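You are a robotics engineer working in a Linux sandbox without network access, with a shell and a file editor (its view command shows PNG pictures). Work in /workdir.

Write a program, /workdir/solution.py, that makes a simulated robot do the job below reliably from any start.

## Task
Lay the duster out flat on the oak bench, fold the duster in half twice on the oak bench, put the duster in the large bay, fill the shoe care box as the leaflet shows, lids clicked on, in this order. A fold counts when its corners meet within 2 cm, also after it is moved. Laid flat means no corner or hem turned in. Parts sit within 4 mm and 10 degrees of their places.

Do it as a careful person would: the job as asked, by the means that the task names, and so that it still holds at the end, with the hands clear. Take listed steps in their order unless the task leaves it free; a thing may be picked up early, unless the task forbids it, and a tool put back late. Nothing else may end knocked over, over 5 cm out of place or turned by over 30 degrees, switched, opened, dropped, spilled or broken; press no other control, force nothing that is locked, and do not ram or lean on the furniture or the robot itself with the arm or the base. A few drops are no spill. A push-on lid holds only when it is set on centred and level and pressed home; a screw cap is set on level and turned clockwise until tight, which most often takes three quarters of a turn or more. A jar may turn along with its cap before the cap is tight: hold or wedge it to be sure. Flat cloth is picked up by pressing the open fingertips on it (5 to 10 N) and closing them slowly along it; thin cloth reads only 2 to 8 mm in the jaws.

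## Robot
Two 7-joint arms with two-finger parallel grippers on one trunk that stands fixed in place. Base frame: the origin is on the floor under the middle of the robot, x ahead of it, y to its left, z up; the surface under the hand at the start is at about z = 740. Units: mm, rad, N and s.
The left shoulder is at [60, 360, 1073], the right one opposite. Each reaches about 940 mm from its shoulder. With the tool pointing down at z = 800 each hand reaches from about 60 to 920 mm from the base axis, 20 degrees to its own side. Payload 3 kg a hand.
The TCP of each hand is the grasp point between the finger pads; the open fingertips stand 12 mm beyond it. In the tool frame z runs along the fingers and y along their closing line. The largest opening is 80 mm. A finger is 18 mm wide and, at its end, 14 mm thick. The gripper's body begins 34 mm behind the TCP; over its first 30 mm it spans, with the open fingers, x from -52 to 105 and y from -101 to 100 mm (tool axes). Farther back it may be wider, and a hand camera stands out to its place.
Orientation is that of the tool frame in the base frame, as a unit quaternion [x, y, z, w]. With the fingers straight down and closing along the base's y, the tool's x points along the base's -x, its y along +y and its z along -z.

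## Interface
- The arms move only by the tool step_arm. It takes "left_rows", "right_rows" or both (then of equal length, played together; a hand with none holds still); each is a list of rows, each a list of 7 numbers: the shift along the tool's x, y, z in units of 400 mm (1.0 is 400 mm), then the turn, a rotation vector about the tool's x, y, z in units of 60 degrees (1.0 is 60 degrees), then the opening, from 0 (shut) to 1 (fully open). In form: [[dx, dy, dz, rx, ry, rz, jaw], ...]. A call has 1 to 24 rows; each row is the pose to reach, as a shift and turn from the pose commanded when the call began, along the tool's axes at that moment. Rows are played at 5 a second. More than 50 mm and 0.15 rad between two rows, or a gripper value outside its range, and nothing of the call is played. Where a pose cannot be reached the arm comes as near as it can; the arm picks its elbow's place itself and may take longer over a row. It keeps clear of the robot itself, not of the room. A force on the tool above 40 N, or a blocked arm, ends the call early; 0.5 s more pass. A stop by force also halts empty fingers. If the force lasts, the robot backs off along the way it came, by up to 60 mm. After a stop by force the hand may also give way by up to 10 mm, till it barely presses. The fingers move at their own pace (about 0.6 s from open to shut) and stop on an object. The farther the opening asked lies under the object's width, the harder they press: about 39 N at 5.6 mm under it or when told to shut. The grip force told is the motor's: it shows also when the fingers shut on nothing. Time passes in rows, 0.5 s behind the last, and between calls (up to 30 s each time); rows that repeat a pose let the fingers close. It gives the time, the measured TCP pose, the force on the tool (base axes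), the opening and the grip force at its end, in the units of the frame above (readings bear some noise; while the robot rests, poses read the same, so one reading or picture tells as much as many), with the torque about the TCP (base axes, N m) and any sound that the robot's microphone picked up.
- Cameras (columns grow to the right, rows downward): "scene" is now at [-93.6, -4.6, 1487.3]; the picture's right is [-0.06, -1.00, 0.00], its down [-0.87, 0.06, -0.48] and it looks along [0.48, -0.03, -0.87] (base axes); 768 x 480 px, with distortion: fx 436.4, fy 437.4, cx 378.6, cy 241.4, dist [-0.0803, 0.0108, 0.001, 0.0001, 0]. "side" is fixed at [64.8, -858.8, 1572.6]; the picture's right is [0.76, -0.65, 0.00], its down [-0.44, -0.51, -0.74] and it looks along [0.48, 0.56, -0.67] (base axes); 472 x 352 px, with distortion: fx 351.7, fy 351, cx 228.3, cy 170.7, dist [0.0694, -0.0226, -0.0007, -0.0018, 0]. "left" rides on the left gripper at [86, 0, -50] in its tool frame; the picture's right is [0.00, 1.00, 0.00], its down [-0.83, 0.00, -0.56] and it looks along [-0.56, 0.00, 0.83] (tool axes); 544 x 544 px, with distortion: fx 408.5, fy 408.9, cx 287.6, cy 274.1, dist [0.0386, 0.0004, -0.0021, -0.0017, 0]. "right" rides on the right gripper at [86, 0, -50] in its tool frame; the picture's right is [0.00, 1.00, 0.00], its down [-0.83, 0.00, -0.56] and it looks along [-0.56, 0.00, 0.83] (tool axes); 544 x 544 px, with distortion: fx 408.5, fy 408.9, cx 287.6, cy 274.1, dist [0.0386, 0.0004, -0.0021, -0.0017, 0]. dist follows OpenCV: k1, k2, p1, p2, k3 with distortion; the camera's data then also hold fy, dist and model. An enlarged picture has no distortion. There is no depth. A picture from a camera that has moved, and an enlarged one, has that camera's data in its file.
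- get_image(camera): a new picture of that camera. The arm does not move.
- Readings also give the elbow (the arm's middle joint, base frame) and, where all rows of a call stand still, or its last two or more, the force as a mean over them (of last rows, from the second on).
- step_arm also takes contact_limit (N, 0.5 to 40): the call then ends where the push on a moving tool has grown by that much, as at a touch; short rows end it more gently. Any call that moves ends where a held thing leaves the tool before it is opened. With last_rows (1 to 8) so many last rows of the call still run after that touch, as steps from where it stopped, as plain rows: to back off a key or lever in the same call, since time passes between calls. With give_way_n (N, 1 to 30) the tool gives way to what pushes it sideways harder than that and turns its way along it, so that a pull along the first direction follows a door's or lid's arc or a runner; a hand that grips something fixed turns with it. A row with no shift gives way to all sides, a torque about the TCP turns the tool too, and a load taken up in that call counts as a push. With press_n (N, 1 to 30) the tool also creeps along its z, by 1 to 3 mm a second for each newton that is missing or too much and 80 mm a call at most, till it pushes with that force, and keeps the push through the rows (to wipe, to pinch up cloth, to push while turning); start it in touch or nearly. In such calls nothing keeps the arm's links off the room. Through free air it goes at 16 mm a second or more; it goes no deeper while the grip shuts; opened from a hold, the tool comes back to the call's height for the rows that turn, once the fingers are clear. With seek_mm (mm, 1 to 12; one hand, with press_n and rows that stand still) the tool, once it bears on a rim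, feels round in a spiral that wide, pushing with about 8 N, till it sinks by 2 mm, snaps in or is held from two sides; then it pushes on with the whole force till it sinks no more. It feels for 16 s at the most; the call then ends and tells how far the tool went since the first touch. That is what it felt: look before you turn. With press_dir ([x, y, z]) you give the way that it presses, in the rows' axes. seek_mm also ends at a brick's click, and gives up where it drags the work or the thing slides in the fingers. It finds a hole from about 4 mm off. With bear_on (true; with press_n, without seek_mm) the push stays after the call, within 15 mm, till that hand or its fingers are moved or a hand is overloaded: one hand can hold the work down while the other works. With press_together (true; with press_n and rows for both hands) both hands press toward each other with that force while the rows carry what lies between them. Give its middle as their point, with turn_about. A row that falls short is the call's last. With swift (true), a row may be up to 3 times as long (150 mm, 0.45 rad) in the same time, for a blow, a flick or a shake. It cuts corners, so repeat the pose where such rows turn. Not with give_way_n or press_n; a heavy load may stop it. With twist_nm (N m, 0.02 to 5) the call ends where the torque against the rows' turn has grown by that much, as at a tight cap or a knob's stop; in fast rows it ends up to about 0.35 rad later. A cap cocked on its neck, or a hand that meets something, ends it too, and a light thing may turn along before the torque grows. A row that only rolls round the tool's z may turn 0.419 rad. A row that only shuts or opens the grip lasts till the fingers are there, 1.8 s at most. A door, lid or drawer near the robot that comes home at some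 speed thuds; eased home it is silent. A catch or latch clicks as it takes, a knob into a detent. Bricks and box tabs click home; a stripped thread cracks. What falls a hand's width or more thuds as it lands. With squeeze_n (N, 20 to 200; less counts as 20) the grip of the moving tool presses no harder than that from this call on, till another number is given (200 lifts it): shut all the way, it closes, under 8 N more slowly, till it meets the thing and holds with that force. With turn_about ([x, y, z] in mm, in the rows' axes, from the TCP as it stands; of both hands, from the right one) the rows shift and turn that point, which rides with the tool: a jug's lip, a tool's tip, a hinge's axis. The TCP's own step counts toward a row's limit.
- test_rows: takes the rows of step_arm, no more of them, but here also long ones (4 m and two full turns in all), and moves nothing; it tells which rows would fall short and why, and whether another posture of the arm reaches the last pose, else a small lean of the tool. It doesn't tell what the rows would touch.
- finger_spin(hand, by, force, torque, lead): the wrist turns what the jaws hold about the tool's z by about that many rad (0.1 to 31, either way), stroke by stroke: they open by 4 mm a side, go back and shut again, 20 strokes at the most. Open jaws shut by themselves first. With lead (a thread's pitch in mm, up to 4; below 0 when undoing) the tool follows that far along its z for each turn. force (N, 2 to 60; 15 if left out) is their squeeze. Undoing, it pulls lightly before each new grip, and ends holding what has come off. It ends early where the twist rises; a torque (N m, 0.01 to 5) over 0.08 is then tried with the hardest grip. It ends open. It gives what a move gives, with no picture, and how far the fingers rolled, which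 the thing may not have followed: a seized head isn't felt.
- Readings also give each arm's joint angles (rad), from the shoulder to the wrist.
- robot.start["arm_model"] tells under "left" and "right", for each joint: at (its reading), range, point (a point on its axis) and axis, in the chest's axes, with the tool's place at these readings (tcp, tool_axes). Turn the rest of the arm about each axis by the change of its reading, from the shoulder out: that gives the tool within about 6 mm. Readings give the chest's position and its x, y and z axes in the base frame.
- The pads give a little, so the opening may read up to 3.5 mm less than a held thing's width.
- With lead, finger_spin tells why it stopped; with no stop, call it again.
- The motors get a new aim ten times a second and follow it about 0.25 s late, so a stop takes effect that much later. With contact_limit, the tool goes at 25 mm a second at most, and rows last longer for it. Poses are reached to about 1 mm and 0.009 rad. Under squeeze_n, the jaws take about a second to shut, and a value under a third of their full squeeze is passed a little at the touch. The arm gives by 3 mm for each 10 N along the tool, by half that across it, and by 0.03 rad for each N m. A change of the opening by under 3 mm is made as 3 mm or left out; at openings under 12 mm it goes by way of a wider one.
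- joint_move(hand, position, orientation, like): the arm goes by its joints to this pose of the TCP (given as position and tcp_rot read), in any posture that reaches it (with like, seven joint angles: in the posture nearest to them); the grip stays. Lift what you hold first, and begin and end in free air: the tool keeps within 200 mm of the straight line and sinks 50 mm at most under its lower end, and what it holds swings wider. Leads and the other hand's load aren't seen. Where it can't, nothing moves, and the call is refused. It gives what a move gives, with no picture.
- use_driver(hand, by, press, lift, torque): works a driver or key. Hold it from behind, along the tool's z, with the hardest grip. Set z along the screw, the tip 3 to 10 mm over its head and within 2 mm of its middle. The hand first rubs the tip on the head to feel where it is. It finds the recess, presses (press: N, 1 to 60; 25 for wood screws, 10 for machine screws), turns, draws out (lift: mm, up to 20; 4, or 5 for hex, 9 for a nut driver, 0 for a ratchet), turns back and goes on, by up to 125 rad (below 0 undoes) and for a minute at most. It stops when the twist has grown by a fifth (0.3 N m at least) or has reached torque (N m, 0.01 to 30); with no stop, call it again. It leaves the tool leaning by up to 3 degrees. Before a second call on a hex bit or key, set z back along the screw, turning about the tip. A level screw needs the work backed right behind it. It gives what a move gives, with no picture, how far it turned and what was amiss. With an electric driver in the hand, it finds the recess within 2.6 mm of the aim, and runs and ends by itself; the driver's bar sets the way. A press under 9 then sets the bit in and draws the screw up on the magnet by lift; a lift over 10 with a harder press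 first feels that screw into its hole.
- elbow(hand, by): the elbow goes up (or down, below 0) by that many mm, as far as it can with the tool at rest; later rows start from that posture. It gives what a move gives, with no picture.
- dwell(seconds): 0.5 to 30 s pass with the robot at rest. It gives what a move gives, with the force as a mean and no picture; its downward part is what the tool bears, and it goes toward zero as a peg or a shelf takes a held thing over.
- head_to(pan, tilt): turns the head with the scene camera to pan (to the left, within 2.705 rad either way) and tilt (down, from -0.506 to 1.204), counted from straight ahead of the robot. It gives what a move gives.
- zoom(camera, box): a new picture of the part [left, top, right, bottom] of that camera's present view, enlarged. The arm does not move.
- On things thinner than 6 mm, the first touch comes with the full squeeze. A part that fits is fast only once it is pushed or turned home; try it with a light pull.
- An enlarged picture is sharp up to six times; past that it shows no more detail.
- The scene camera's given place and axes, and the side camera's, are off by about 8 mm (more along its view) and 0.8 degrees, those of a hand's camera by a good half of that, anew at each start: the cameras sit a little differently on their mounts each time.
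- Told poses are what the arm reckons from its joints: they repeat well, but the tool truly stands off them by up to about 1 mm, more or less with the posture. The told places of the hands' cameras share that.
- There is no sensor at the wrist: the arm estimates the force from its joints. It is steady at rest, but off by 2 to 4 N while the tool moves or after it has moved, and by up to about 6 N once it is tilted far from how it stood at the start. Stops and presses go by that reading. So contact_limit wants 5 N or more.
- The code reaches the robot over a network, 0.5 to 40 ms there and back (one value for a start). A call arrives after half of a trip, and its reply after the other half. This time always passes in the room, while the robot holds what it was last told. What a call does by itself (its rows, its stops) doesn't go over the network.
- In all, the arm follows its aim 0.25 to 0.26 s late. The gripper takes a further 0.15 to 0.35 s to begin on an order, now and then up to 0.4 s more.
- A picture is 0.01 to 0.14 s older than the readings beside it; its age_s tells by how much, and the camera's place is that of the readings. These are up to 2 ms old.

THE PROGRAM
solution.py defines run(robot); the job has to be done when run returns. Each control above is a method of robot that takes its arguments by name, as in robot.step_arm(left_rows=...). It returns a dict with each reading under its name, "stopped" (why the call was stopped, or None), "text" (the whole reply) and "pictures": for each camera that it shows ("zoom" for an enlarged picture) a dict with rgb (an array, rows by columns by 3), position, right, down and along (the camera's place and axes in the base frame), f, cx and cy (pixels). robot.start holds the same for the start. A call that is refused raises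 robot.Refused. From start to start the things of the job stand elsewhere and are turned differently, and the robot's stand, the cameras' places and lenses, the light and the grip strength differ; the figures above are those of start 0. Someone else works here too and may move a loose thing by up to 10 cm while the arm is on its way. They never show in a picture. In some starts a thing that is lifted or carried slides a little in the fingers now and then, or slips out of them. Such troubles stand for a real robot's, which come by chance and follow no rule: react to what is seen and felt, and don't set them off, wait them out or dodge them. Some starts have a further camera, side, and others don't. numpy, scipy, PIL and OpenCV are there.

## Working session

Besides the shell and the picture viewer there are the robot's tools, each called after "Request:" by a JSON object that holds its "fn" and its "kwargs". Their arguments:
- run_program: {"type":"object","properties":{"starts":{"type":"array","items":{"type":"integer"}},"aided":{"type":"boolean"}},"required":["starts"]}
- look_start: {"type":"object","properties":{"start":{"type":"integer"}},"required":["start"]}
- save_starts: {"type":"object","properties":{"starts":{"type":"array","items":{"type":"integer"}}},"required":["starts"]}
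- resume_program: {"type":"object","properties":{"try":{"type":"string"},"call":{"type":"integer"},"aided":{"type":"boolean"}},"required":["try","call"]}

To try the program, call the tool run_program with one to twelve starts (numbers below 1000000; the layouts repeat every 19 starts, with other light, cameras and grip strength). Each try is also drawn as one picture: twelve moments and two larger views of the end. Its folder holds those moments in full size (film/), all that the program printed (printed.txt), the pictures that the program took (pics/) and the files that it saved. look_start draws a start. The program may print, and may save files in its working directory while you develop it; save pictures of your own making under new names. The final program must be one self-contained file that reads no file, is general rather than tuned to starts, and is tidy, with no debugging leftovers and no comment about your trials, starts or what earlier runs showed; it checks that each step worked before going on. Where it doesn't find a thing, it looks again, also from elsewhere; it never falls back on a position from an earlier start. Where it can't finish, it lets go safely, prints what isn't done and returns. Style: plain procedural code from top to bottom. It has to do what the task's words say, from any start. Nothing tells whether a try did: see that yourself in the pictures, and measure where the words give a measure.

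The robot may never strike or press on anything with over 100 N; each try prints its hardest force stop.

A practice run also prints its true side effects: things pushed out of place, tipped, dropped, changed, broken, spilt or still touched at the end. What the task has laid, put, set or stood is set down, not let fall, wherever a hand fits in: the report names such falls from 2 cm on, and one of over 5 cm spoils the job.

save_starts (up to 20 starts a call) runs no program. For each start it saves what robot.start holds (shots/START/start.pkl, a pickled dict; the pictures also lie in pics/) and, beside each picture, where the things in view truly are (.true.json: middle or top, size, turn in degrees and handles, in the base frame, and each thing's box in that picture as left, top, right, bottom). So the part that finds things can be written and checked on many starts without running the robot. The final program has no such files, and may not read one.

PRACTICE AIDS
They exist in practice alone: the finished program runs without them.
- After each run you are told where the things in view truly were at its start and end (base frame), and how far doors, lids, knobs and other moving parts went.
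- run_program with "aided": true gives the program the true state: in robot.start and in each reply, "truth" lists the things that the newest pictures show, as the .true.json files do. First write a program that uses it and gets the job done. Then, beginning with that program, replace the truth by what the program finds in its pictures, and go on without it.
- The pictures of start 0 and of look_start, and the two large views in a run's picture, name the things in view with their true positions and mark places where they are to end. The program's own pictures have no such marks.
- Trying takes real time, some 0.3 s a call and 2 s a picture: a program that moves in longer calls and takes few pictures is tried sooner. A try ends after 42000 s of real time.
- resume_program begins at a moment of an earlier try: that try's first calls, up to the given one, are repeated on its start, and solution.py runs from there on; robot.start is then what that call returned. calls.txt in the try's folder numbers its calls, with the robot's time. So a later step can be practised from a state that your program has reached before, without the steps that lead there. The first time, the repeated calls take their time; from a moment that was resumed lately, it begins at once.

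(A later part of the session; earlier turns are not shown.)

```bash
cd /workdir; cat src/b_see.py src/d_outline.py
```

```text
# ---------------------------------------------------------------- pictures and edge models

def aligned(pic, mount):
    """A picture with its camera's place corrected by a shift and a turn along the camera's own axes."""
    axes = np.array([pic['right'], pic['down'], pic['along']], float).T
    return dict(pic, at=pic['position'] + axes @ mount[:3], axes=axes @ Rot.from_rotvec(mount[3:]).as_matrix())


def picture(camera):
    return aligned(now.robot.get_image(camera=camera)['pictures'][camera], now.mount[camera])


def close_up(centre, radius):
    """The head camera's enlarged view of a round patch of the bench."""
    height, width = now.view['rgb'].shape[:2]
    uv = project(now.view, np.vstack([ring(radius, BENCH + z, *centre[:2])[:, :3] for z in (0, 60)]))
    size = np.array([width, height])
    half = size * min(0.5, (np.ptp(uv, axis=0) / size).max() / 2)
    middle = np.clip((uv.min(0) + uv.max(0)) / 2, half, size - half)
    reply = now.robot.zoom(camera='scene', box=np.r_[middle - half, middle + half].tolist())
    return aligned(reply['pictures']['zoom'], now.mount['scene'])


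def views(centre, radius):
    """Pictures of a patch of the bench: from the head, again with the free hands aside, then from one of them."""
    yield close_up(centre, radius)
    free = [hand for hand in HANDS if now.jaw[hand] > 0]
    park(*free)
    yield close_up(centre, 1.4 * radius)
    hand = min(free, key=lambda hand: apart(SHOULDER[hand], centre))
    travel({hand: [(at(centre, BENCH + 330), facing(0, -25), None)]})
    yield picture(hand)


def project(pic, points):
    c = (np.asarray(points) - pic['at']) @ pic['axes']
    depth = np.maximum(c[..., 2], 1.0)
    x, y = np.clip(c[..., 0] / depth, -1.5, 1.5), np.clip(c[..., 1] / depth, -1.5, 1.5)
    if 'dist' in pic:
        k1, k2, p1, p2, k3 = pic['dist']
        r2 = x * x + y * y
        k = 1 + r2 * (k1 + r2 * (k2 + r2 * k3))
        x, y = x * k + 2 * p1 * x * y + p2 * (r2 + 2 * x * x), y * k + p1 * (r2 + 2 * y * y) + 2 * p2 * x * y
    return np.stack([pic['f'] * x + pic['cx'], pic.get('fy', pic['f']) * y + pic['cy']], -1)


def sample(image, uv):
    uv = np.asarray(uv, np.float32)
    flat = uv.reshape(-1, 2)
    values = cv2.remap(image, np.pad(flat, ((0, -len(flat) % 1024), (0, 0))).reshape(-1, 1024, 2), None,
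                       cv2.INTER_LINEAR)
    return values.reshape(-1, *image.shape[2:])[:len(flat)].reshape(uv.shape[:-1] + image.shape[2:])


def tones(rgb):
    """Brightness, redness and yellowness on a log scale."""
    red, green, blue = np.moveaxis(np.log(rgb.astype(np.float32) + 8), -1, 0)
    return np.stack([green, red - green, green - blue], -1)


def tones_at(pic, points):
    """The tones at points in the room, counted from those of the oak in the same picture."""
    if 'oak' not in pic:
        t = tones(pic['rgb'][::3, ::3]).reshape(-1, 3)
        oak = ((t > [4.2, 0.02, 0.08]) & (t < [5.5, 0.36, 0.42])).all(1)
        pic['oak'] = np.median(t[oak] if oak.any() else t, axis=0)
    return tones(sample(pic['rgb'], project(pic, points))) - pic['oak']


def plane(x0, x1, y0, y1, z, step):
    """Points of a level plane, in rows of equal x."""
    return np.stack(np.meshgrid(np.arange(x0, x1, step), np.arange(y0, y1, step), [z], indexing='ij'), -1)[:, :, 0]


def in_view(pic, points, margin=0):
    uv = project(pic, points)
    return ((uv >= margin) & (uv < np.array(pic['rgb'].shape[1::-1]) - 1 - margin)).all(-1)


def pixels_per_mm(pic, p):
    return pic['f'] / np.linalg.norm(np.asarray(p)[:3] - pic['at'])


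def edge_field(pic, blur):
    """Squared colour gradients of a picture: their mean over all directions, and how they vary with it."""
    blur = round(blur, 1)
    if blur not in pic:
        image = cv2.GaussianBlur(np.log(pic['rgb'].astype(np.float32) + 25), (0, 0), blur)
        gx, gy = (cv2.Sobel(image, -1, i, 1 - i, ksize=1) * blur for i in (1, 0))
        pic[blur] = np.dstack([v.mean(2) / 2 for v in (gx * gx + gy * gy, gx * gx - gy * gy, 2 * gx * gy)])
    return pic[blur]


def ring(radius, z, x=0.0, y=0.0, n=32):
    """A model's round edge: rows of a point and the edge's direction there."""
    a = np.arange(n) * 2 * np.pi / n
    return np.stack([x + radius * np.cos(a), y + radius * np.sin(a), z + 0 * a, -np.sin(a), np.cos(a), 0 * a], 1)


def stroke(p, q, n):
    """A model's straight edge."""
    p, way = np.array(p, float), np.subtract(q, p)
    return np.array([[*(p + way * (i + 0.5) / n), *(way / np.linalg.norm(way))] for i in range(n)])


def frame(x0, x1, y0, y1, z, n):
    corners = [(x0, y0, z), (x1, y0, z), (x1, y1, z), (x0, y1, z)]
    return np.vstack([stroke(corners[i - 1], corners[i], n) for i in range(4)])


def edge_strength(pic, model, poses, blur):
    """The picture's gradient across and along the model's edges, at each point and for each pose."""
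    points = placed(model[:, :3], poses)
    uv = project(pic, points)
    tu, tv = np.moveaxis(project(pic, points + placed(model[:, 3:], poses, 0)) - uv, -1, 0)
    mean, straight, slanted = np.moveaxis(sample(edge_field(pic, blur), uv), -1, 0)
    along = (straight * (tu * tu - tv * tv) + 2 * slanted * tu * tv) / (tu * tu + tv * tv + 1e-9)
    return np.sqrt(np.maximum(mean - along, 0)), np.sqrt(np.maximum(mean + along, 0))


def agreement(pic, model, poses, blur):
    """For each pose, about the share of the model's edges that the picture shows."""
    flat = np.reshape(poses, (-1, 4))
    scores = []
    for some in np.array_split(flat, len(flat) * len(model) // 100000 + 1):
        across, along = edge_strength(pic, model, some, blur)
        scores.append(((across - along) / (across + along + 0.03)).mean(-1))
    return np.concatenate(scores).reshape(np.shape(poses)[:-1])


def fit(pic, model, pose, reach):
    """The model's best pose within reach of a guess, and its agreement."""
    k = pixels_per_mm(pic, pose)
    steps = np.array([1, 1, 1.5, 57 / np.hypot(model[:, 0], model[:, 1]).max()]) * max(1.0, 1 / k)
    poses = grid(pose, reach, steps).reshape(-1, 4)
    pose = poses[agreement(pic, model, poses, max(1.0, 0.6 * k)).argmax()]
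    for _ in range(4):
        poses = grid(pose, steps * np.sign(reach), steps / 2).reshape(-1, 4)
        pose = poses[np.sqrt(edge_strength(pic, model, poses, max(1.0, 0.3 * k))[0]).mean(-1).argmax()]
        steps = steps / 2
    return pose, float(agreement(pic, model, pose, max(1.0, 0.4 * k)))


# ---------------------------------------------------------------- seeing the duster

DUSTER = 292.0  # the length of its hems


def orange(pic, points):
    """Above zero where a point has the duster's colour: pinker than oak in its sheen, deeper in its folds."""
    bright, red, yellow = np.moveaxis(tones_at(pic, points), -1, 0)
    sheen = red - 0.2 * yellow + 0.25 * bright - 0.045
    deep = (red + 0.4 * yellow + 0.38 * np.maximum(bright, -1.0) - 0.25) / 3
    return np.where(in_view(pic, points), np.clip(np.maximum(sheen, deep), -0.06, 0.06), -0.06)


def outline(pic, centre, reach, z=2.0):
    """The duster's outline as it shows on a level plane: a point for each mm, anticlockwise; else None."""
    points = plane(centre[0] - reach, centre[0] + reach, centre[1] - reach, centre[1] + reach, BENCH + z, 1)
    disc = cv2.getStructuringElement(cv2.MORPH_ELLIPSE, (7, 7))
    mask = (ndimage.gaussian_filter(orange(pic, points), 0.8) > 0).astype(np.uint8)
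    mask = ndimage.binary_fill_holes(cv2.morphologyEx(mask, cv2.MORPH_CLOSE, disc)).astype(np.uint8)
    core = largest_patch(cv2.morphologyEx(mask, cv2.MORPH_OPEN, disc, iterations=3)).astype(np.uint8)
    if core.sum() < 2500:
        return None
    mask &= cv2.dilate(core, disc, iterations=5)
    rim = max(cv2.findContours(mask, cv2.RETR_EXTERNAL, cv2.CHAIN_APPROX_NONE)[0], key=len)[:, 0]
    rim = ndimage.gaussian_filter1d(points[rim[:, 1], rim[:, 0]], 1.0, axis=0, mode='wrap')
    along = np.r_[0, np.cumsum(np.linalg.norm(np.diff(rim, axis=0), axis=1))]
    return np.stack([np.interp(np.arange(along[-1]), along, v) for v in rim.T], 1)


def line_through(points):
    """A point and the direction of the straight line that most of the points follow, in their order."""
    dx, dy, x, y = cv2.fitLine(points[:, :2].astype(np.float32), cv2.DIST_L1, 0, 0.01, 0.001)[:, 0]
    way = np.array([dx, dy, 0.0])
    return np.array([x, y, points[0, 2]], float), way * np.sign(way @ (points[-1] - points[0]))


def crossing(a, b):
    (p, u), (q, v) = a, b
    return p + u * np.cross(q - p, v)[2] / np.cross(u, v)[2]


def hem(rim, p, way, begin, end, within=20):
    """The line that an outline follows near a stretch of the line from p along a bearing; else None."""
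    along, across = (rim - p) @ unit(way), (rim - p) @ unit(way + 90)
    aligned_with = np.abs((np.roll(rim, -3, 0) - np.roll(rim, 3, 0)) @ unit(way)) > 4.5
    near = np.flatnonzero((along > begin) & (along < end) & (np.abs(across) < within) & aligned_with)
    return line_through(rim[near[np.argsort(along[near])]]) if len(near) > 0.45 * (end - begin) else None


def corner_seen(hand, p, ways, begin=10, end=70):
    """Where two hems cross in a hand's picture that should leave p along these bearings; else None."""
    pic = picture(hand)
    note_keep(hand[0], pic)
    rim = outline(pic, p, 130)
    if rim is None:
        return None
    rim = rim[in_view(pic, rim, 6)]
    close = rim[np.linalg.norm((rim - p)[:, :2], axis=1) < 60]
    if not len(close):
        return None
    p = close[(close @ (unit(ways[0]) + unit(ways[1]))).argmin()]
    lines = [hem(rim, p, way, begin, end, 24) for way in ways]
    if any(line is None for line in lines):
        return None
    p = crossing(*((line[0], unit(way)) for line, way in zip(lines, ways)))
    note_corner(hand, p)
    return p if in_view(pic, p, 14) else None


def tips(rim):
    """An outline's points that may be corners, with the bearings of their hems and how far from square they are."""
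    ahead, behind = np.roll(rim, -14, 0) - rim, rim - np.roll(rim, 14, 0)
    bend = np.degrees(np.arctan2(np.cross(behind, ahead)[:, 2], (behind * ahead).sum(1)))
    found = []
    for i in np.flatnonzero((bend > 50) & (bend == ndimage.maximum_filter1d(bend, 25, mode='wrap'))):
        sides = [np.take(rim, i + way * np.arange(4, 26), 0, mode='wrap') for way in (1, -1)]
        lines = [line_through(side) for side in sides]
        angle = wrap(bearing(lines[1][1]) - bearing(lines[0][1]), 180)
        if 35 < angle < 135 and apart(crossing(*lines), rim[i]) < 7:
            crooked = sum(np.abs(np.cross(side - p, way)[:, 2]).mean() for side, (p, way) in zip(sides, lines))
            found.append(SimpleNamespace(
                at=crossing(*lines), hems=[bearing(way) for _, way in lines], inward=bearing(lines[0][1]) + angle / 2,
                flaw=abs(angle - 90) / 15 + 2 * crooked + apart(crossing(*lines), rim[i]) / 2))
    return found


def sheet(rim, yaw=0.0):
    """An outline as four straight sides, anticlockwise from the near right corner for one who faces along yaw.

    Gives the corners, the sides' lengths and how far the outline strays from them; None if it has no such sides.
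    """
    middle, size, turn = cv2.minAreaRect(rim[:, :2].astype(np.float32))
    yaw = wrap(turn, yaw, 90)
    size = np.array(size[::-1] if round((yaw - turn) / 90) % 2 else size)
    rough = placed(np.c_[size / 2 * [[-1, -1], [1, -1], [1, 1], [-1, 1]], np.zeros(4)], [*middle, rim[0, 2], yaw])
    lines = [hem(rim, rough[i], yaw + 90 * i, 0.12 * size[i % 2], 0.88 * size[i % 2]) for i in range(4)]
    if any(line is None for line in lines):
        return None
    corners = np.array([crossing(lines[i - 1], lines[i]) for i in range(4)])
    inside = np.min([np.cross(way, rim - p)[:, 2] for p, way in lines], axis=0)
    return SimpleNamespace(
        corners=corners, middle=corners.mean(0), stray=float(np.abs(inside).max()),
        sides=np.array([apart(corners[i], corners[i - 3]) for i in range(4)]),
        yaw=yaw + np.mean([wrap(bearing(way) - yaw - 90 * i) for i, (_, way) in enumerate(lines)]))


def look_at_duster(z=2.0):
    """A picture and the duster's outline in it, looked for where it was last and then all round."""
    for pic, reach in zip(views(now.duster, 240), (240, 330, 330)):
        rim = outline(pic, now.duster, reach, z)
        note_keep('s', pic)
        if rim is not None and np.abs(rim - now.duster)[:, :2].max() < reach - 4:
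            now.duster = (rim.min(0) + rim.max(0)) / 2
            return pic, rim
    raise Stuck('the duster is not in sight')


def folded_as(length, width, z, yaw=0.0):
    """The duster's four sides if it lies as a rectangle of about this size; else None."""
    shape = sheet(look_at_duster(z)[1], yaw)
    note_sheet(shape)
    if shape is not None and np.abs(shape.sides - [length, width] * 2).max() < 11 + 2 * z and shape.stray < 10 + 1.5 * z:
        return shape
    return None
```

```bash
cd /workdir; cat src/c_find.py
```

```text
# ---------------------------------------------------------------- the things

# The box in its own frame: x runs from the large bay to the trough, z counts from the bench.
WELLS = np.array([[72, y, 16] for y in (66, 0, -66)], float)
HOLES = np.array([[134, y, 36] for y in (83, -83)], float)
TROUGH = np.array([134, 0, 8], float)
BAY = np.array([-62, 0, 8], float)
BOX_FLOOR, TRAY_FLOOR = 8, 5
BOX_RIM = frame(-160, 160, -105, 105, 36, 40)
WELL = ring(26.6, 0)
HOLE = np.vstack([ring(16.8, 0), ring(7.4, 0)])
BOX = np.vstack([WELL + [*p, 0, 0, 0] for p in WELLS] + [HOLE + [*p, 0, 0, 0] for p in HOLES])

# A part's pose is that of the middle of its top. 'width' lies between the fingers, and their tips reach
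# 'depth' down from the top.
PARTS = {
    'tin': SimpleNamespace(height=21, width=51, depth=10, edges=np.vstack([ring(23.3, 0), ring(25.1, 0)])),
    'lid': SimpleNamespace(height=10, width=55, depth=8,
                           edges=np.vstack([ring(18.3, 0), ring(21, 0), ring(27.3, 0)])),
    'brush': SimpleNamespace(height=37, width=38, depth=13, edges=np.vstack(
        [stroke((-53, y, -3), (53, y, -3), 20) for y in (-18.5, 18.5)]
        + [stroke((x, -13, -3), (x, 13, -3), 12) for x in (-59, 59)])),
    'dauber': SimpleNamespace(height=90, width=26, depth=22, edges=np.vstack(
        [ring(13.2, 0)] + [stroke((0, y, -2), (0, y, -10), 4) for y in (-13.3, 13.3)]
        + [stroke((0, y, -21), (0, y, -28), 4) for y in (-13.1, 13.1)]
        + [stroke((0, y, -44), (0, y, -60), 8) for y in (-6.8, 6.8)])),
}


def brush_likeness(pic, poses):
    """How much the picture shows a wooden back over black bristles at each pose."""
    back = tones_at(pic, placed(plane(-48, 49, -8, 9, 0, 16).reshape(-1, 3), poses))
    sides = frame(-50, 50, -13, 13, -29, 5)
    points = placed(sides[:, :3], poses)
    shown = np.maximum((placed(np.cross(sides[:, 3:], UP), poses, 0) * (pic['at'] - points)).sum(-1), 0) ** 2
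    black = (shown * (tones_at(pic, points)[..., 0] < -1.2)).sum(-1) / (shown.sum(-1) + 1e-6)
    return black * ((back[..., 0] > -0.9) & (back[..., 1] > -0.08)).mean(-1)


def spot(pic, kind, centre, reach, floor):
    """Likely poses of a kind of part that stands on a floor near a place, best first, with their agreement."""
    part, k = PARTS[kind], pixels_per_mm(pic, centre)
    step = 3.0 if kind == 'brush' else 2.0
    poses = grid([*centre[:2], BENCH + floor + part.height, 0], [reach, reach, 0, 90 * (kind == 'brush')],
                 [step, step, 1, 6])[:, :, 0]
    if kind == 'dauber':
        poses[..., 3] = np.degrees(np.arctan2(poses[..., 1] - pic['at'][1], poses[..., 0] - pic['at'][0]))
    scores = agreement(pic, part.edges[::2], poses, max(1.0, 0.45 * step * k))
    if kind == 'brush':
        likely = scores >= np.partition(scores.ravel(), -20000)[-20000]
        scores[likely] *= brush_likeness(pic, poses[likely])
        scores[~likely] = 0
    best = np.argwhere(scores == ndimage.maximum_filter(scores, (5, 5, 5)))
    fits = [fit(pic, part.edges, poses[tuple(i)], (2, 2, 0, 4 * (kind == 'brush')))
            for i in sorted(best, key=lambda i: -scores[tuple(i)])[:12] if scores[tuple(i)] >= 0.6 * scores.max()]
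    found = []
    for pose, score in sorted(fits, key=lambda f: -f[1]):
        if all(apart(pose, other) > 0.8 * part.width for other, _ in found):
            found.append((pose, score))
    return found


def spot_box(pic, centre, reach):
    """The box's pose, from its three wells and two holes, and its agreement."""
    blur = max(1.0, pixels_per_mm(pic, centre))
    places = grid([*centre[:2], BENCH, 0], [reach, reach, 0, 0], [2, 2, 1, 1])[:, :, 0, 0]
    maps = [agreement(pic, model, places + [0, 0, marks[0, 2], 0], blur).astype(np.float32)
            for model, marks in ((WELL, WELLS), (HOLE[::2], HOLES))]
    best = (-np.inf, None)
    for yaw in range(-180, 180, 2):
        total = 0
        for scores, marks in zip(maps, (WELLS, HOLES)):
            for dx, dy, _ in placed(marks - WELLS[1], [0, 0, 0, yaw]) / 2:
                total = total + cv2.warpAffine(scores, np.float32([[1, 0, -dy], [0, 1, -dx]]), scores.shape[::-1])
        if total.max() > best[0]:
            best = (total.max(), np.r_[places.reshape(-1, 4)[total.argmax(), :3] - WELLS[1, 0] * unit(yaw), yaw])
    return fit(pic, BOX, best[1], (5, 5, 0, 2))


def shade(pic, pose, radius):
    """The tones of a round patch of a thing's top."""
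    return np.median(tones_at(pic, placed(np.vstack([ring(radius, 0), ring(radius / 2, 0)])[:, :3], pose)), axis=0)


def colour_names(shades):
    """Names for two or three things of one kind, of which one is black, one cream and the third brown."""
    order = list(range(len(shades)))
    names = {order.pop(int(np.argmax([s[1] for s in shades]))): 'brown'} if len(shades) == 3 else {}
    names.update(zip(sorted(order, key=lambda i: shades[i][0]), ('black', 'cream')))
    return [names[i] for i in range(len(shades))]


def largest_patch(mask):
    labels, count = ndimage.label(mask)
    return labels == 1 + np.bincount(labels.ravel(), minlength=count + 2)[1:].argmax()


def find_tray():
    """Points along the rim of the green tray."""
    points = plane(300, 950, -50, 750, BENCH + 10, 2)
    bright, red, yellow = np.moveaxis(ndimage.median_filter(tones_at(now.view, points), (3, 3, 1)), -1, 0)
    green = largest_patch(ndimage.binary_opening((red < -0.15) & (yellow - red > 0.08) & (bright > -1.2)))
    if green.sum() < 4000:
        raise Stuck('the tray is not in sight')
    (x, y), (a, b), yaw = cv2.minAreaRect(points[green][:, :2].astype(np.float32))
    note('tray', x, y, a, b, yaw)
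    return placed(frame(2 - a / 2, a / 2 - 2, 2 - b / 2, b / 2 - 2, 12, 50)[:, :3], [x, y, BENCH, yaw])


def find_edge():
    """How far ahead the bench begins: where the oak ends on the way from the tray to the robot."""
    points = plane(120, now.tray[:, 0].mean(), -220, 160, BENCH, 2)
    bright, red, yellow = np.moveaxis(tones_at(now.view, points), -1, 0)
    oak = ((bright > -0.45) & (red > -0.1) & (yellow > -0.2)).mean(1)
    rise = np.convolve(oak, np.r_[np.ones(5), -np.ones(5)] / 5, 'valid')
    edges = np.flatnonzero((rise > 0.5) & (rise == ndimage.maximum_filter1d(rise, 11)))
    if not len(edges):
        raise Stuck("the bench's edge is not in sight")
    return points[edges[-1] + 5, 0, 0]


def find_leaflet():
    """The front of the white leaflet's foot, half way along it."""
    points = plane(now.edge + 280, now.edge + 700, -560, 460, BENCH, 2)
    bright, red, yellow = np.moveaxis(ndimage.median_filter(tones_at(now.view, points), (3, 3, 1)), -1, 0)
    white = (bright > -0.7) & (red + yellow < -0.2) & (yellow - red < 0.04)
    white = largest_patch(ndimage.binary_opening(ndimage.binary_closing(white, iterations=2), iterations=3))
    columns = np.flatnonzero(white.sum(0) > 10)
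    if len(columns) < 100:
        raise Stuck('the leaflet is not in sight')
    foot = points[white.argmax(0)[columns], columns]
    return np.array([np.percentile(foot[:, 0], 10) - 2, foot[:, 1].mean(), BENCH])


def solve_mount(pics, marks, seen, loose):
    """The camera's mount, and the marks' places (trusted to 'loose' mm), that best explain where they were seen."""
    def misses(x):
        moved = marks + x[6:].reshape(-1, 3)
        cameras = [aligned(pic, x[:6]) for pic in pics]
        errors = [(project(cameras[i], moved[j]) - uv) / pixels_per_mm(cameras[i], moved[j]) for i, j, uv in seen]
        return np.r_[np.ravel(errors) / 0.2, x[:3] / 8, x[3:6] / 0.015, (moved - marks).ravel() / np.tile([loose, loose, 0.3], len(marks))]

    scale = np.r_[1, 1, 1, 0.003, 0.003, 0.003, np.ones(marks.size)]
    result = least_squares(misses, np.zeros(6 + marks.size), loss='soft_l1', x_scale=scale)
    note('mount', result.x[:3], np.degrees(result.x[3:6]) * 10, len(seen), 'err', 20 * np.abs(result.fun[:2 * len(seen)]).mean())
    return result.x[:6], marks + result.x[6:].reshape(-1, 3)


def sightings(pics, marks, models, reach):
    """(picture, mark, pixel) for each round mark that a picture shows near where it is expected."""
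    seen = []
    for i, pic in enumerate(pics):
        for j, (mark, model) in enumerate(zip(marks, models)):
            if in_view(pic, model[:, :3] + mark).mean() > 0.8:
                pose, score = fit(pic, model, np.r_[mark, 0], (reach, reach, 0, 0))
                if score > 0.5:
                    seen.append((i, j, project(pic, pose[:3])))
    return seen


def calibrate(hand, pics, marks, models):
    """Sets a hand camera's mount from its views of round marks, and gives the marks' true places."""
    shifts = grid([0, 0, 0, 0], [50, 50, 0, 0], [2, 2, 1, 1]).reshape(-1, 4)
    whole = np.vstack([model[::2] + [*mark, 0, 0, 0] for mark, model in zip(marks, models)])
    marks = marks + shifts[agreement(pics[0], whole, shifts, 2.0).argmax(), :3]
    for reach in (16, 2):
        seen = sightings([aligned(pic, now.mount[hand]) for pic in pics], marks, models, reach)
        if len({i for i, _, _ in seen}) < 3 or len(seen) < 10:
            raise Stuck('the %s camera does not show enough to be calibrated' % hand)
        now.mount[hand], marks = solve_mount(pics, marks, seen, 10)
    return marks


def find_parts(pic, kind, count, centre):
    found = spot(pic, kind, centre, 190, TRAY_FLOOR)
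    note('spot', kind, [int(100 * s) for _, s in found[:count + 1]])
    if len(found) < count or found[count - 1][1] < 0.35:
        raise Stuck('not every %s is in sight' % kind)
    return [pose for pose, _ in found[:count]]


def look_at_bench():
    """Notes anew where the things stand that someone may have moved."""
    now.view = picture('scene')
    now.tray, now.leaflet = find_tray(), find_leaflet()
    pic = close_up(now.box, 260)
    box, score = fit(pic, BOX, now.box, (4, 4, 0, 2))
    note('bench', now.tray.mean(0), now.leaflet, box - now.box, score)
    if score < 0.45:
        now.box, score = spot_box(pic, now.box, 220)
        note('box moved', now.box, score)
    elif apart(box, now.box) > 3:
        now.box = box


def survey():
    """Calibrates the three cameras on the tins, the lids and the box, and notes where everything stands."""
    park(*HANDS)
    now.reading = now.robot.head_to(pan=0.0, tilt=0.9)
    now.view = picture('scene')
    centre = find_tray().mean(0)
    views = [close_up(centre, 200), close_up([600, -370], 300)]
    rounds = find_parts(views[0], 'tin', 3, centre) + find_parts(views[0], 'lid', 3, centre)
    box, score = spot_box(views[1], [650, -370, BENCH], 260)
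    note('box', box, score)
    if score < 0.35:
        raise Stuck('the box is not in sight')
    marks = {'left': np.array(rounds)[:, :3], 'right': placed(np.vstack([WELLS, HOLES]), box)}
    models = {'left': [PARTS['tin'].edges] * 3 + [PARTS['lid'].edges] * 3, 'right': [WELL] * 3 + [HOLE] * 2}
    rough = np.vstack([marks[hand] for hand in HANDS])

    # Turning each hand about its own upright axis, at two heights, shows where that axis lies in its pictures.
    pics = {hand: [] for hand in HANDS}
    for height, heading in ((270, 0), (270, -75), (145, -75), (145, 0), (145, 75), (270, 75)):
        over = {'left': marks['left'].mean(0), 'right': marks['right'][1]}
        travel({hand: [(at(over[hand], BENCH + height), facing(heading), 80)] for hand in HANDS})
        for hand in HANDS:
            pics[hand].append(picture(hand))
    for hand in HANDS:
        marks[hand] = calibrate(hand, pics[hand], marks[hand], models[hand])
    park(*HANDS)
    seen = [(int(j >= 6), j, project(views[int(j >= 6)], mark)) for j, mark in enumerate(rough)]
    seen[6:] = [(1, 6 + j, uv) for _, j, uv in sightings(views[1:], rough[6:], models['right'], 2)]
    now.mount['scene'], _ = solve_mount(views, np.vstack([marks[hand] for hand in HANDS]), seen, 0.7)

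    now.view = picture('scene')
    now.tray = find_tray()
    now.edge = find_edge()
    now.leaflet = find_leaflet()
    now.duster = np.array([now.edge + 200, now.leaflet[1], BENCH])
    shades = {hand: [] for hand in HANDS}
    for hand in HANDS:
        for j, mark in enumerate(marks[hand]):
            looks = [aligned(pic, now.mount[hand]) for pic in pics[hand][:2] + pics[hand][-1:]]
            shades[hand].append(min((shade(pic, np.r_[mark, 0], 14) for pic in looks if in_view(pic, mark, 30)),
                                    key=lambda s: s[0]))
    yaw = bearing(marks['right'][3] - marks['right'][4]) - 90
    now.box = np.r_[at(marks['right'].mean(0) - placed(np.vstack([WELLS, HOLES]), [0, 0, 0, yaw]).mean(0), BENCH), yaw]
    now.wells = dict(zip(colour_names(shades['right'][:3]), WELLS))
    now.holes = dict(zip(colour_names(shades['right'][3:]), HOLES))
    now.parts = {}
    for kind, some in (('tin', slice(0, 3)), ('lid', slice(3, 6))):
        for colour, mark in zip(colour_names(shades['left'][some]), marks['left'][some]):
            now.parts[kind, colour] = np.r_[mark, 0]
    view = close_up(now.tray.mean(0), 200)
    now.parts['brush', 'brown'] = find_parts(view, 'brush', 1, now.tray.mean(0))[0]
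    daubers = find_parts(view, 'dauber', 2, now.tray.mean(0))
    for colour, pose in zip(colour_names([shade(view, pose, 9) for pose in daubers]), daubers):
        now.parts['dauber', colour] = pose
    note('found', now.box, list(now.wells), list(now.holes), {k: v.round(1).tolist() for k, v in now.parts.items()})
```

```bash
cd /workdir; cat src/e_parts.py dev/hook.py dev/y1.py dev/y3.py dev/build.sh dev/stub.py
```

```text
# ---------------------------------------------------------------- the parts

def obstacles(but):
    """Points on the tops of the tray's rim and of all parts but one."""
    points = [now.tray]
    for (kind, colour), pose in now.parts.items():
        if (kind, colour) != but:
            rim = frame(-60, 60, -19, 19, 0, 20) if kind == 'brush' else ring(PARTS[kind].width / 2 + 0.5, 0)
            points.append(placed(rim[:, :3], pose))
    return np.vstack(points)


def clearance(p, heading, jaw, points):
    """How far an upright gripper stays from points on the tops of things."""
    x, y, z = placed(points - p, [0, 0, 0, -heading]).T
    blocks = ((-9, 9, jaw / 2, jaw / 2 + 14, -12), (-11, 11, jaw / 2, jaw / 2 + 22, 10), (-105, 52, 0, 101, 34))
    return min(np.max([x0 - x, x - x1, y0 - abs(y), abs(y) - y1, z0 - z], axis=0).min() for x0, x1, y0, y1, z0 in blocks)


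def measure(hand, kind, pose, reach, rise=0):
    """A part's pose in a new picture of a hand's camera, or None if it is not near the guess."""
    pic = picture(hand)
    pose = np.array(pose, float)
    if kind == 'dauber':
        pose[3] = bearing(pose[:3] - pic['at'])
    found, score = fit(pic, PARTS[kind].edges, pose, (reach, reach, rise, 6 * (kind == 'brush')))
    note('measure', hand, kind, found, 'moved', found - pose, score, truth(kind, found))
    return found if score > 0.3 else None


def grip_point(kind, pose, shift=0.0):
    return pose[:3] + shift * unit(pose[3]) + (12 - PARTS[kind].depth) * UP


def pick(hand, name, heading=None, pitch=0.0):
    kind = name[0]
    part, pose, shift = PARTS[kind], now.parts[name], 0.0
    jaw = part.width + (12 if kind != 'dauber' else 16)
    if heading is None:
        points = obstacles(name)
        if kind == 'brush':
            options = [(wrap(pose[3] + h, 0), s) for h in (0, 180) for s in (0, -10, 10, -20, 20)]
        else:
            options = [(h, 0) for h in range(-75, 76, 5)]
        heading, shift = max(options, key=lambda o: min(clearance(grip_point(kind, pose, o[1]), o[0], jaw, points), 9)
                             - 0.01 * abs(o[0]) - 0.03 * abs(o[1]))
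        note('heading', heading, shift, clearance(grip_point(kind, pose, shift), heading, jaw, points))
    turn = facing(heading, pitch)
    hover = grip_point(kind, pose, shift) + 85 * UP
    travel({hand: [(at(position(hand), max(position(hand)[2], hover[2])), None, None), (hover, turn, jaw)]})
    pose = measure(hand, kind, pose, 10)
    if kind == 'brush':
        turn = facing(wrap(pose[3], heading, 180))
    p = grip_point(kind, pose, shift)
    move(hand, p + 25 * UP, turn)
    move(hand, p)
    settle(hand)
    set_jaws(hand, 0)
    note('gripped', hand, opening(hand), position(hand) - p, now.reading[hand + '_contact_force'])
    now.parts[name] = pose
    return pose[:3] - position(hand)


def fetch(name, relay):
    """The left hand brings a part from the tray to where the right hand reaches it."""
    kind = name[0]
    part = PARTS[kind]
    offset = pick('left', name)
    start, turn = position('left'), rotation('left')
    lift = {'tin': 30, 'lid': 25, 'brush': 25, 'dauber': 40}[kind] + 40
    top = at(relay, BENCH + part.height)
    go({'left': [(start + lift * UP, None, None), (at(top - offset, start[2] + lift), None, None), (top - offset + 12 * UP, None, None)]})
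    note('carried', opening('left'))
    settle('left')
    move('left', top - offset - 0.3 * UP, step=5)
    set_jaws('left', part.width + 16)
    now.parts[name] = np.r_[top, now.parts[name][3]]
    travel({'left': [(position('left') + 60 * UP, None, None), ([480, 330, BENCH + 170], facing(0), None)]})


def look_at_box():
    pic = picture('right')
    box, score = fit(pic, BOX, now.box, (3, 3, 0, 1.5))
    note('box', box, box - now.box, score)
    now.box = box
    return pic


def stow(name):
    kind, colour = name
    part = PARTS[kind]
    pitch = 35.0 if kind == 'dauber' else 0.0
    heading = {'brush': wrap(now.parts[name][3], 90, 180), 'dauber': 30}.get(kind, now.box[3] + 36)
    offset = rotation('right').inv().apply(0 * UP)
    offset = pick('right', name, heading, pitch)
    offset = rotation('right').inv().apply(offset)
    measure('right', kind, now.parts[name], 3, 3)
    if kind == 'brush':
        heading = now.box[3] + 90
    turn = facing(heading, pitch)
    local = {'tin': now.wells.get(colour), 'lid': now.wells.get(colour), 'brush': TROUGH, 'dauber': now.holes.get(colour)}[kind]
    height = {'tin': 29, 'lid': 31, 'brush': 45, 'dauber': 98}[kind]
    top = at(placed(local, now.box)[0], BENCH + height)
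    p = top - turn.apply(offset)
    over = at(p, BENCH + 36 + 12 + part.height - turn.apply(offset)[2]) + 25 * UP
    go({'right': [(at(position('right'), over[2]), None, None), (over, turn, None)]})
    held = np.r_[position('right') + rotation('right').apply(offset), heading]
    measure('right', kind, held, 3, 3)
    sink = {'tin': 8, 'lid': 8, 'brush': 14, 'dauber': 28}[kind]
    move('right', p + (sink + 5) * UP)
    settle('right')
    move('right', p - 1.0 * UP, step=3, contact_limit=7)
    note('lowered', position('right') - p, now.reading['right_contact_force'])
    if position('right')[2] - p[2] > 3.5 and kind != 'lid':
        play({'right': [(position('right'), rotation('right'), 0)] * 3}, press_n=9, seek_mm=4,
             press_dir=rotation('right').inv().apply(-UP).tolist())
        note('sought', position('right') - p, now.reading['right_contact_force'])
        move('right', at(position('right'), p[2] - 1), step=3, contact_limit=7)
        note('lowered', position('right') - p, now.reading['right_contact_force'])
    if kind == 'lid':
        play({'right': [(position('right'), rotation('right'), 0)] * 6}, press_n=30)
        note('pressed', position('right') - p, now.reading['right_contact_force'])
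    set_jaws('right', part.width + (5 if kind in ('tin', 'lid') else 10))
    move('right', position('right') + 30 * UP)
    travel({'right': [(at(placed([80, 0, 0], now.box)[0], BENCH + 150 + 40 * (kind == 'dauber')), facing(now.box[3] + 20), 80)]})
    look_at_box()
    now.parts[name] = np.r_[top, heading]
    measure('right', kind, now.parts[name], 4, 5)


import os, re, sys, time, json, pickle, traceback
_log = open('log.txt', 'w')
_t0 = time.time()
NAME = {'tin': 'polish tin', 'lid': 'polish lid', 'brush': 'shining brush', 'dauber': 'polish dauber'}
def _fmt(x):
    if isinstance(x, np.ndarray): x = x.tolist()
    if isinstance(x, (float, np.floating)): return ('%.2f' if abs(x) < 1 else '%.1f') % x
    if isinstance(x, (list, tuple)): return '[' + ','.join(_fmt(v) for v in x) + ']'
    return str(x)
def note(*a):
    _log.write('%d|%.0f ' % (_dev.calls, _dev.time) + ' '.join(_fmt(x) for x in a) + '\n'); _log.flush()
_dev = SimpleNamespace(calls=0, time=0, truth=[], pics=0)
def startno():
    m = re.search(r'start(\d+)', os.getcwd())
    return int(m.group(1)) if m else int(os.environ.get('MOCK', 0))
def true_things(name): return [x for x in _dev.truth if x['name'] == NAME.get(name, name)]
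def truth(kind, near):
    t = true_things(kind)
    if not t: return ''
    t = min(t, key=lambda x: apart(x['centre'], near))
    return 'true-est ' + _fmt([t['centre'][0] - near[0], t['centre'][1] - near[1], t['foot_top_z'][1] - near[2]]) + ' tilt %s' % t['tilt']
class _Wrap:
    def __init__(s, robot): s._r = robot; s.start = robot.start; s.Refused = robot.Refused
    def __getattr__(s, name):
        def call(**kw):
            r = getattr(s._r, name)(**kw); _dev.calls += 1; _dev.time = r.get('time', _dev.time)
            if r.get('pictures'):
                _dev.pics += 1
                t = r.get('truth'); _dev.truth = (t['things'] if isinstance(t, dict) else t) or []
            elif name != 'test_rows':
                extra = [l for l in r['text'].split('\n') if l and not l.startswith(('left_', 'right_', 'time', 'chest', 'head', 'left joints', 'right joints', 'stops so far')) and 'as much as was asked' not in l]
                if extra: note('  TEXT', ' / '.join(e[:230] for e in extra))
            return r
        return call
def note_save():
    pickle.dump({k: v for k, v in vars(now).items() if k not in ('robot', 'reading')}, open('state_%03d.pkl' % _dev.calls, 'wb'))
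def _load(robot, f):
    vars(now).update(pickle.load(open('/workdir/runs/' + f, 'rb'))); now.robot, now.reading = robot, robot.start
def _begin(robot):
    now.robot, now.reading = robot, robot.start
    now.turn = {hand: rotation(hand) for hand in HANDS}; now.jaw = {hand: 80 for hand in HANDS}
    now.mount = {camera: np.zeros(6) for camera in ('left', 'right', 'scene')}
def note_keep(name, pic):
    d = {k: v for k, v in pic.items() if isinstance(k, str)}; d['truth'] = _dev.truth
    pickle.dump(d, open('my_%03d%s.pkl' % (_dev.calls, name), 'wb'))
def note_corner(tag, p):
    d = true_things('duster')
    if not d: return note('corner', tag, p)
    c = np.array(d[0]['own_corners']); near = [i for i in range(4) if apart(c[i], p) < 40]
    note('corner', tag, p, 'true-est', ['c%d' % i + _fmt((c[i] - p).round().astype(int)) for i in near])
def _layers(d):
    c = np.array(d[0]['own_corners'], float)
    return c[[1, 2, 3, 0]] if _dev.side < 0 else c[[2, 1, 0, 3]]   # top, bottom, second, third
def _cloth():
    d = true_things('duster')
    if not d: return ''
    c = np.array(d[0]['own_corners']); pairs = [(i, j) for i in range(4) for j in range(i)]
    far = max(np.linalg.norm(c[i] - c[j]) for i, j in pairs); flat = max(apart(c[i], c[j]) for i, j in pairs); l = _layers(d)
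    m = [1, -_dev.side, 1]
    if far < 80: return 'SPREAD %.0f/%.0f' % (far, flat) + _fmt((placed(l[:3] - l[3], [0, 0, 0, -_dev.yaw]) * m).round().astype(int)) + ' z%d' % l[3][2]
    if d[0]['lies_open'] < 0.6 and apart(c[0], c[1]) < 70: return 'FOLD1 L' + _fmt(placed(c[1] - c[0], [0, 0, 0, -_dev.yaw])[0].round().astype(int)) + ' R' + _fmt(placed(c[2] - c[3], [0, 0, 0, -_dev.yaw])[0].round().astype(int)) + _fmt(c[[0, 3], 2].astype(int))
    return 'OPEN %s ' % d[0]['lies_open'] + _fmt(c.astype(int))
_dev.yaw = 0; _dev.side = -1
def note_sheet(s):
    if s is not None: _dev.yaw = s.yaw
    note(_cloth(), s and (s.sides.round().astype(int), round(s.stray), round(s.yaw)))
def note_cloth(tag):
    note_keep('d', close_up(now.duster, 240)); note(tag, _cloth())
def note_hand(hand, tag):
    note_keep(hand[0], picture(hand)); d = true_things('duster')
    if d:
        c = np.array(d[0]['own_corners']); p = at(position(hand), BENCH)
        c = _layers(d); note(tag, ['TB23'[i] + _fmt(((c[i] - p) * [1, -_dev.side, 1]).round().astype(int)) for i in (0, 3, 2, 1) if apart(c[i], p) < 85])
def variant(): return STARTS.index(startno()) if startno() in globals().get('STARTS', []) else 0
_run = globals().get('run')
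def print(*a): note('PRINT', *a)
def run(robot):
    try: (globals().get('main') or _run)(_Wrap(robot))
    except Exception:
        note(traceback.format_exc())
    note('END real', time.time() - _t0)
STARTS = [152, 153, 154, 155, 156, 157, 158, 159, 161, 163, 164, 167]
def main(robot):
    try:
        _begin(robot); survey(); note('edge', now.edge, now.leaflet, work_place(), 'VARIANT', variant() % 4); note_save()
        hemmed = HANDS[1 - variant() % 2]; _dev.side = SIDE[hemmed]
        flat = spread_duster(); note_save()
        strip = fold_forward(flat); note_save()
        strip = turn_strip(strip, hemmed); note_save()
        packet = fold_back(strip, hemmed); note_save()
        stow_duster(packet); note_save()
    except Stuck as e: note('STUCK', e)
STARTS = [171, 172, 173, 174, 175, 176, 177, 178, 180, 182, 183, 186]
def rel(tag):
    for hand, (t, l) in (('left', (1, 0)), ('right', (2, 3))):
        note_keep(hand[0], picture(hand)); d = true_things('duster')
        if not d: continue
        c = np.array(d[0]['own_corners'], float); p = at(position(hand), BENCH)
        f = lambda q: _fmt(np.array([(q - p)[1] * SIDE[hand], -(q - p)[0], q[2] - BENCH]).round().astype(int))
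        note(tag, hand[0], 'T' + f(c[t]), '3' + f(c[l]), 'open', opening(hand), 'z', position(hand)[2])
def main(robot):
    try:
        _begin(robot); survey()
        kind, roll, pitch = [('sym', 1, 0), ('sym', 2.5, 0), ('sym', 4, 0), ('sym', 2.5, 10), ('creep', 3.5, 0), ('creep', 3.5, 10)][variant() % 6]
        note('VARIANT', kind, roll, pitch)
        strip = fold_forward(spread_duster()); note_save()
        c = np.array(true_things('duster')[0]['own_corners'], float); way = bearing(c[0] - c[3]) - 90
        out = {hand: way + 90 * SIDE[hand] for hand in HANDS}
        grips = {hand: (at(c[i], BENCH) - 14 * unit(out[hand]) - 21 * unit(way), rolled(facing(way, -pitch), out[hand], roll)) for hand, i in (('left', 0), ('right', 3))}
        touch_down(grips, 44, 19)
        m0 = {h: np.array(now.reading[h + '_moment']) for h in HANDS}
        stay(HANDS, 4, press_n=7)
        note('touch', [(position(h)[2], force(h)[2], (now.reading[h + '_moment'][0] - m0[h][0]) * SIDE[h]) for h in HANDS])
        start = {hand: position(hand) for hand in HANDS}
        steps = [(44, 0), (0, 0)] if kind == 'sym' else [(44, 0)] + [(jaw, 44 - jaw - lag) for jaw in np.linspace(44, 12, 7) for lag in (16 / 3, 0)][1:] + [(0, 32)] * 2
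        while steps:
            if play({hand: [(at(start[hand] - 0.55 * shift * unit(out[hand]), position(hand)[2]), now.turn[hand], jaw) for jaw, shift in steps] for hand in HANDS}, press_n=7, squeeze_n=60): break
            steps = [step for step in steps[1:] if step[0] < max(opening(hand) for hand in HANDS) - 1][:-1]
        stay(HANDS, 2, 0, squeeze_n=60); rise(HANDS, 4); rel('PIN')
        go({hand: [(position(hand) + 70 * UP - 25 * unit(out[hand]), None, None)] for hand in HANDS}, step=25); rel('UP')
    except Stuck as e: note('STUCK', e)
#!/bin/bash
# usage: dev/build.sh [extra experiment file]
cd /workdir; cat src/[a-z]_*.py dev/hook.py $@ > solution.py; python3 -m py_compile solution.py && echo built
"""kinematic mock with the duster's perception stubbed out: catches python errors and row-limit violations"""
exec(open('/workdir/dev/replay.py').read().split("os.makedirs('/tmp/mockrun'")[0])
from types import SimpleNamespace
os.makedirs('/tmp/mockrun', exist_ok=True); os.chdir('/tmp/mockrun')
for start in sys.argv[2:]:
    os.environ['MOCK'] = start; m = Replay(sys.argv[1]); g = {}; exec(open('/workdir/solution.py').read(), g)
    def folded_as(length, width, z, yaw=0.0):
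        c = g['placed'](np.array([[-1, -1, 0], [1, -1, 0], [1, 1, 0], [-1, 1, 0]]) * [length / 2, width / 2, 0], [*g['now'].duster[:2], 742, yaw])
        s = SimpleNamespace(corners=c, middle=c.mean(0), stray=3, sides=np.array([length, width] * 2), yaw=yaw); g['note_sheet'](s); return s
    g['folded_as'] = folded_as; g['corner_seen'] = lambda hand, p, *a: np.array(p); g['hem'] = lambda rim, p, way, *a: (p, g['unit'](way))
    real = g['outline']; g['outline'] = lambda *a: real(*a) if len(a) < 4 or a[3] != 8 else np.zeros((5, 3))
    g['run'](m); print(start, 'ok', round(m.st['time'], 1))
    print(''.join(l[:200].rstrip('\n') + '\n' for l in open('log.txt').readlines()[-int(os.environ.get('N', 12)):]))
```

```bash
cd /workdir; grep -v TEXT runs/051_start178/log.txt | tail -14 | cut -c1-200; grep -v TEXT runs/051_start186/log.txt | tail -12 | cut -c1-200; ls runs/051_start178 runs/051_start186 runs/051_start171 | tr '\n' ' '; cat dev/pics.py
```

```text
25|28 tray 590.0 307.0 296.0 238.0 0.00
26|28 spot brush [57]
26|28 spot dauber [68,63]
26|28 found [521.9,-343.6,740.0,-27.5] [black,brown,cream] [black,cream] {('tin', 'black'): [491.2, 231.0, 766.0, 0.0], ('tin', 'brown'): [491.5, 380.7, 765.9, 0.0], ('tin', 'cream'): [491.4, 305.7, 7
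26|28 VARIANT sym 2.5 0
30|38 corner tip [3.7,148.6,131.9,-168.6] [1.5,135.7] [501.6,-122.1,758.0] true-est [c0[2,-5,-1]]
33|42 pinched [[left,[491.6,-117.7,757.2],2.7]]
39|50 corner tip [0.93,118.3,68.1,166.9] [1.9,119.1] [466.1,-127.6,743.3] true-est [c3[0,0,-2]]
42|54 pinched [[right,[464.1,-109.5,753.7],2.7]]
45|62 span 252.0
54|84 untwisted left [-0.02,-0.27,-0.02,2.3,-0.01,1.1,-0.04]
55|84 OPEN 0.77 [[596,144,741],[392,111,741],[285,-75,746],[570,-136,741]] None
55|84 STUCK the duster does not lie flat
55|84 END real 592.3
26|30 spot brush [61]
26|30 spot dauber [67,66]
26|30 found [662.7,-274.8,740.0,-21.1] [black,brown,cream] [black,cream] {('tin', 'black'): [610.2, 293.3, 765.9, 0.0], ('tin', 'brown'): [630.0, 442.1, 765.9, 0.0], ('tin', 'cream'): [704.5, 355.7, 7
26|30 VARIANT creep 3.5 10
30|41 corner tip [3.7,146.4,131.6,-169.1] [1.6,131.6] [653.3,-73.8,757.4] true-est [c0[1,-3,0]]
33|45 pinched [[left,[643.4,-68.3,756.2],1.8]]
39|52 corner tip [1.5,107.4,58.8,156.5] [1.6,107.2] [587.8,-93.3,743.8] true-est [c3[1,2,-3]]
42|55 pinched [[right,[588.5,-74.2,753.9],2.4]]
45|63 span 264.0
53|80 OPEN 0.99 [[709,182,741],[419,174,741],[423,-120,748],[712,-101,741]] [[294,293,294,296],15,2]
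53|80 STUCK the duster does not lie flat
53|80 END real 501.3
runs/051_start171: calls.txt film film.png log.txt my_027s.pkl my_030l.pkl my_036s.pkl my_039r.pkl my_054s.pkl my_056l.pkl my_057r.pkl my_063l.pkl my_064r.pkl my_069s.pkl my_076l.pkl my_077r.pkl my_079l.pkl my_080r.pkl pics printed.txt solution.py state_069.pkl  runs/051_start178: calls.txt film film.png log.txt my_027s.pkl my_030l.pkl my_036s.pkl my_039r.pkl my_055s.pkl pics printed.txt solution.py  runs/051_start186: calls.txt film film.png log.txt my_027s.pkl my_030l.pkl my_036s.pkl my_039r.pkl my_053s.pkl pics printed.txt solution.py # usage: pics.py px cols run_start:name,name ...   (names like 045l; a bare letter or * pattern is globbed)
exec(open('/workdir/dev/off.py').read())
W, cols = int(sys.argv[1]), int(sys.argv[2]); ims = []
for arg in sys.argv[3:]:
    d, names = arg.split(':'); run, k = d.split('_'); fs = sorted(glob.glob(f'runs/{run}_start{k}/my_*.pkl'))
    sel = []
    for n in names.split(','):
        if '~' in n: a, b = n.split('~'); sel += fs[int(a or 0):int(b) if b else None]
        else: sel.append(fs[int(n)] if int(n) < len(fs) else None)
    for f in sel:
        if f is None: ims.append(np.zeros((W, W, 3), np.uint8)); continue
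        p = load(f); t = things(p, 'duster') if p.get('truth') else []; im = p['rgb'][:, :, ::-1].copy()
        if im.shape[0] != im.shape[1]:
            if t:
                uv = project(p, np.array(t[0]['own_corners'] + t[0]['corners'])); (x0, y0), (x1, y1) = uv.min(0), uv.max(0)
                s = int(max(x1 - x0, y1 - y0) + 60); im = cv2.getRectSubPix(im, (s, s), (float(x0 + x1) / 2, float(y0 + y1) / 2))
            else: im = im[:, 144:624]
        im = cv2.resize(im, (W, W), interpolation=cv2.INTER_AREA if im.shape[0] > W else cv2.INTER_CUBIC)
        cv2.putText(im, f'{k}:{fs.index(f)}:{f[-8:-4]}', (3, 14), 0, 0.5, (255, 255, 0), 1, cv2.LINE_AA); ims.append(im)
mont('tmp/m.png', ims, cols, W)
```

```bash
cd /workdir; grep -h span runs/05[01]_start*/log.txt | cut -d' ' -f3 | tr '\n' ' '; python3 dev/pics.py 330 4 051_178:0,1,2,4 051_186:0,1,2,4 050_164:0,1,-2,-1
```

```text
258.3 260.4 264.4 260.4 263.5 263.9 256.9 257.6 258.3 260.9 257.5 259.6 262.8 257.9 253.3 259.5 259.7 262.4 264.2 252.0 258.5 260.4 260.0 264.0 
```

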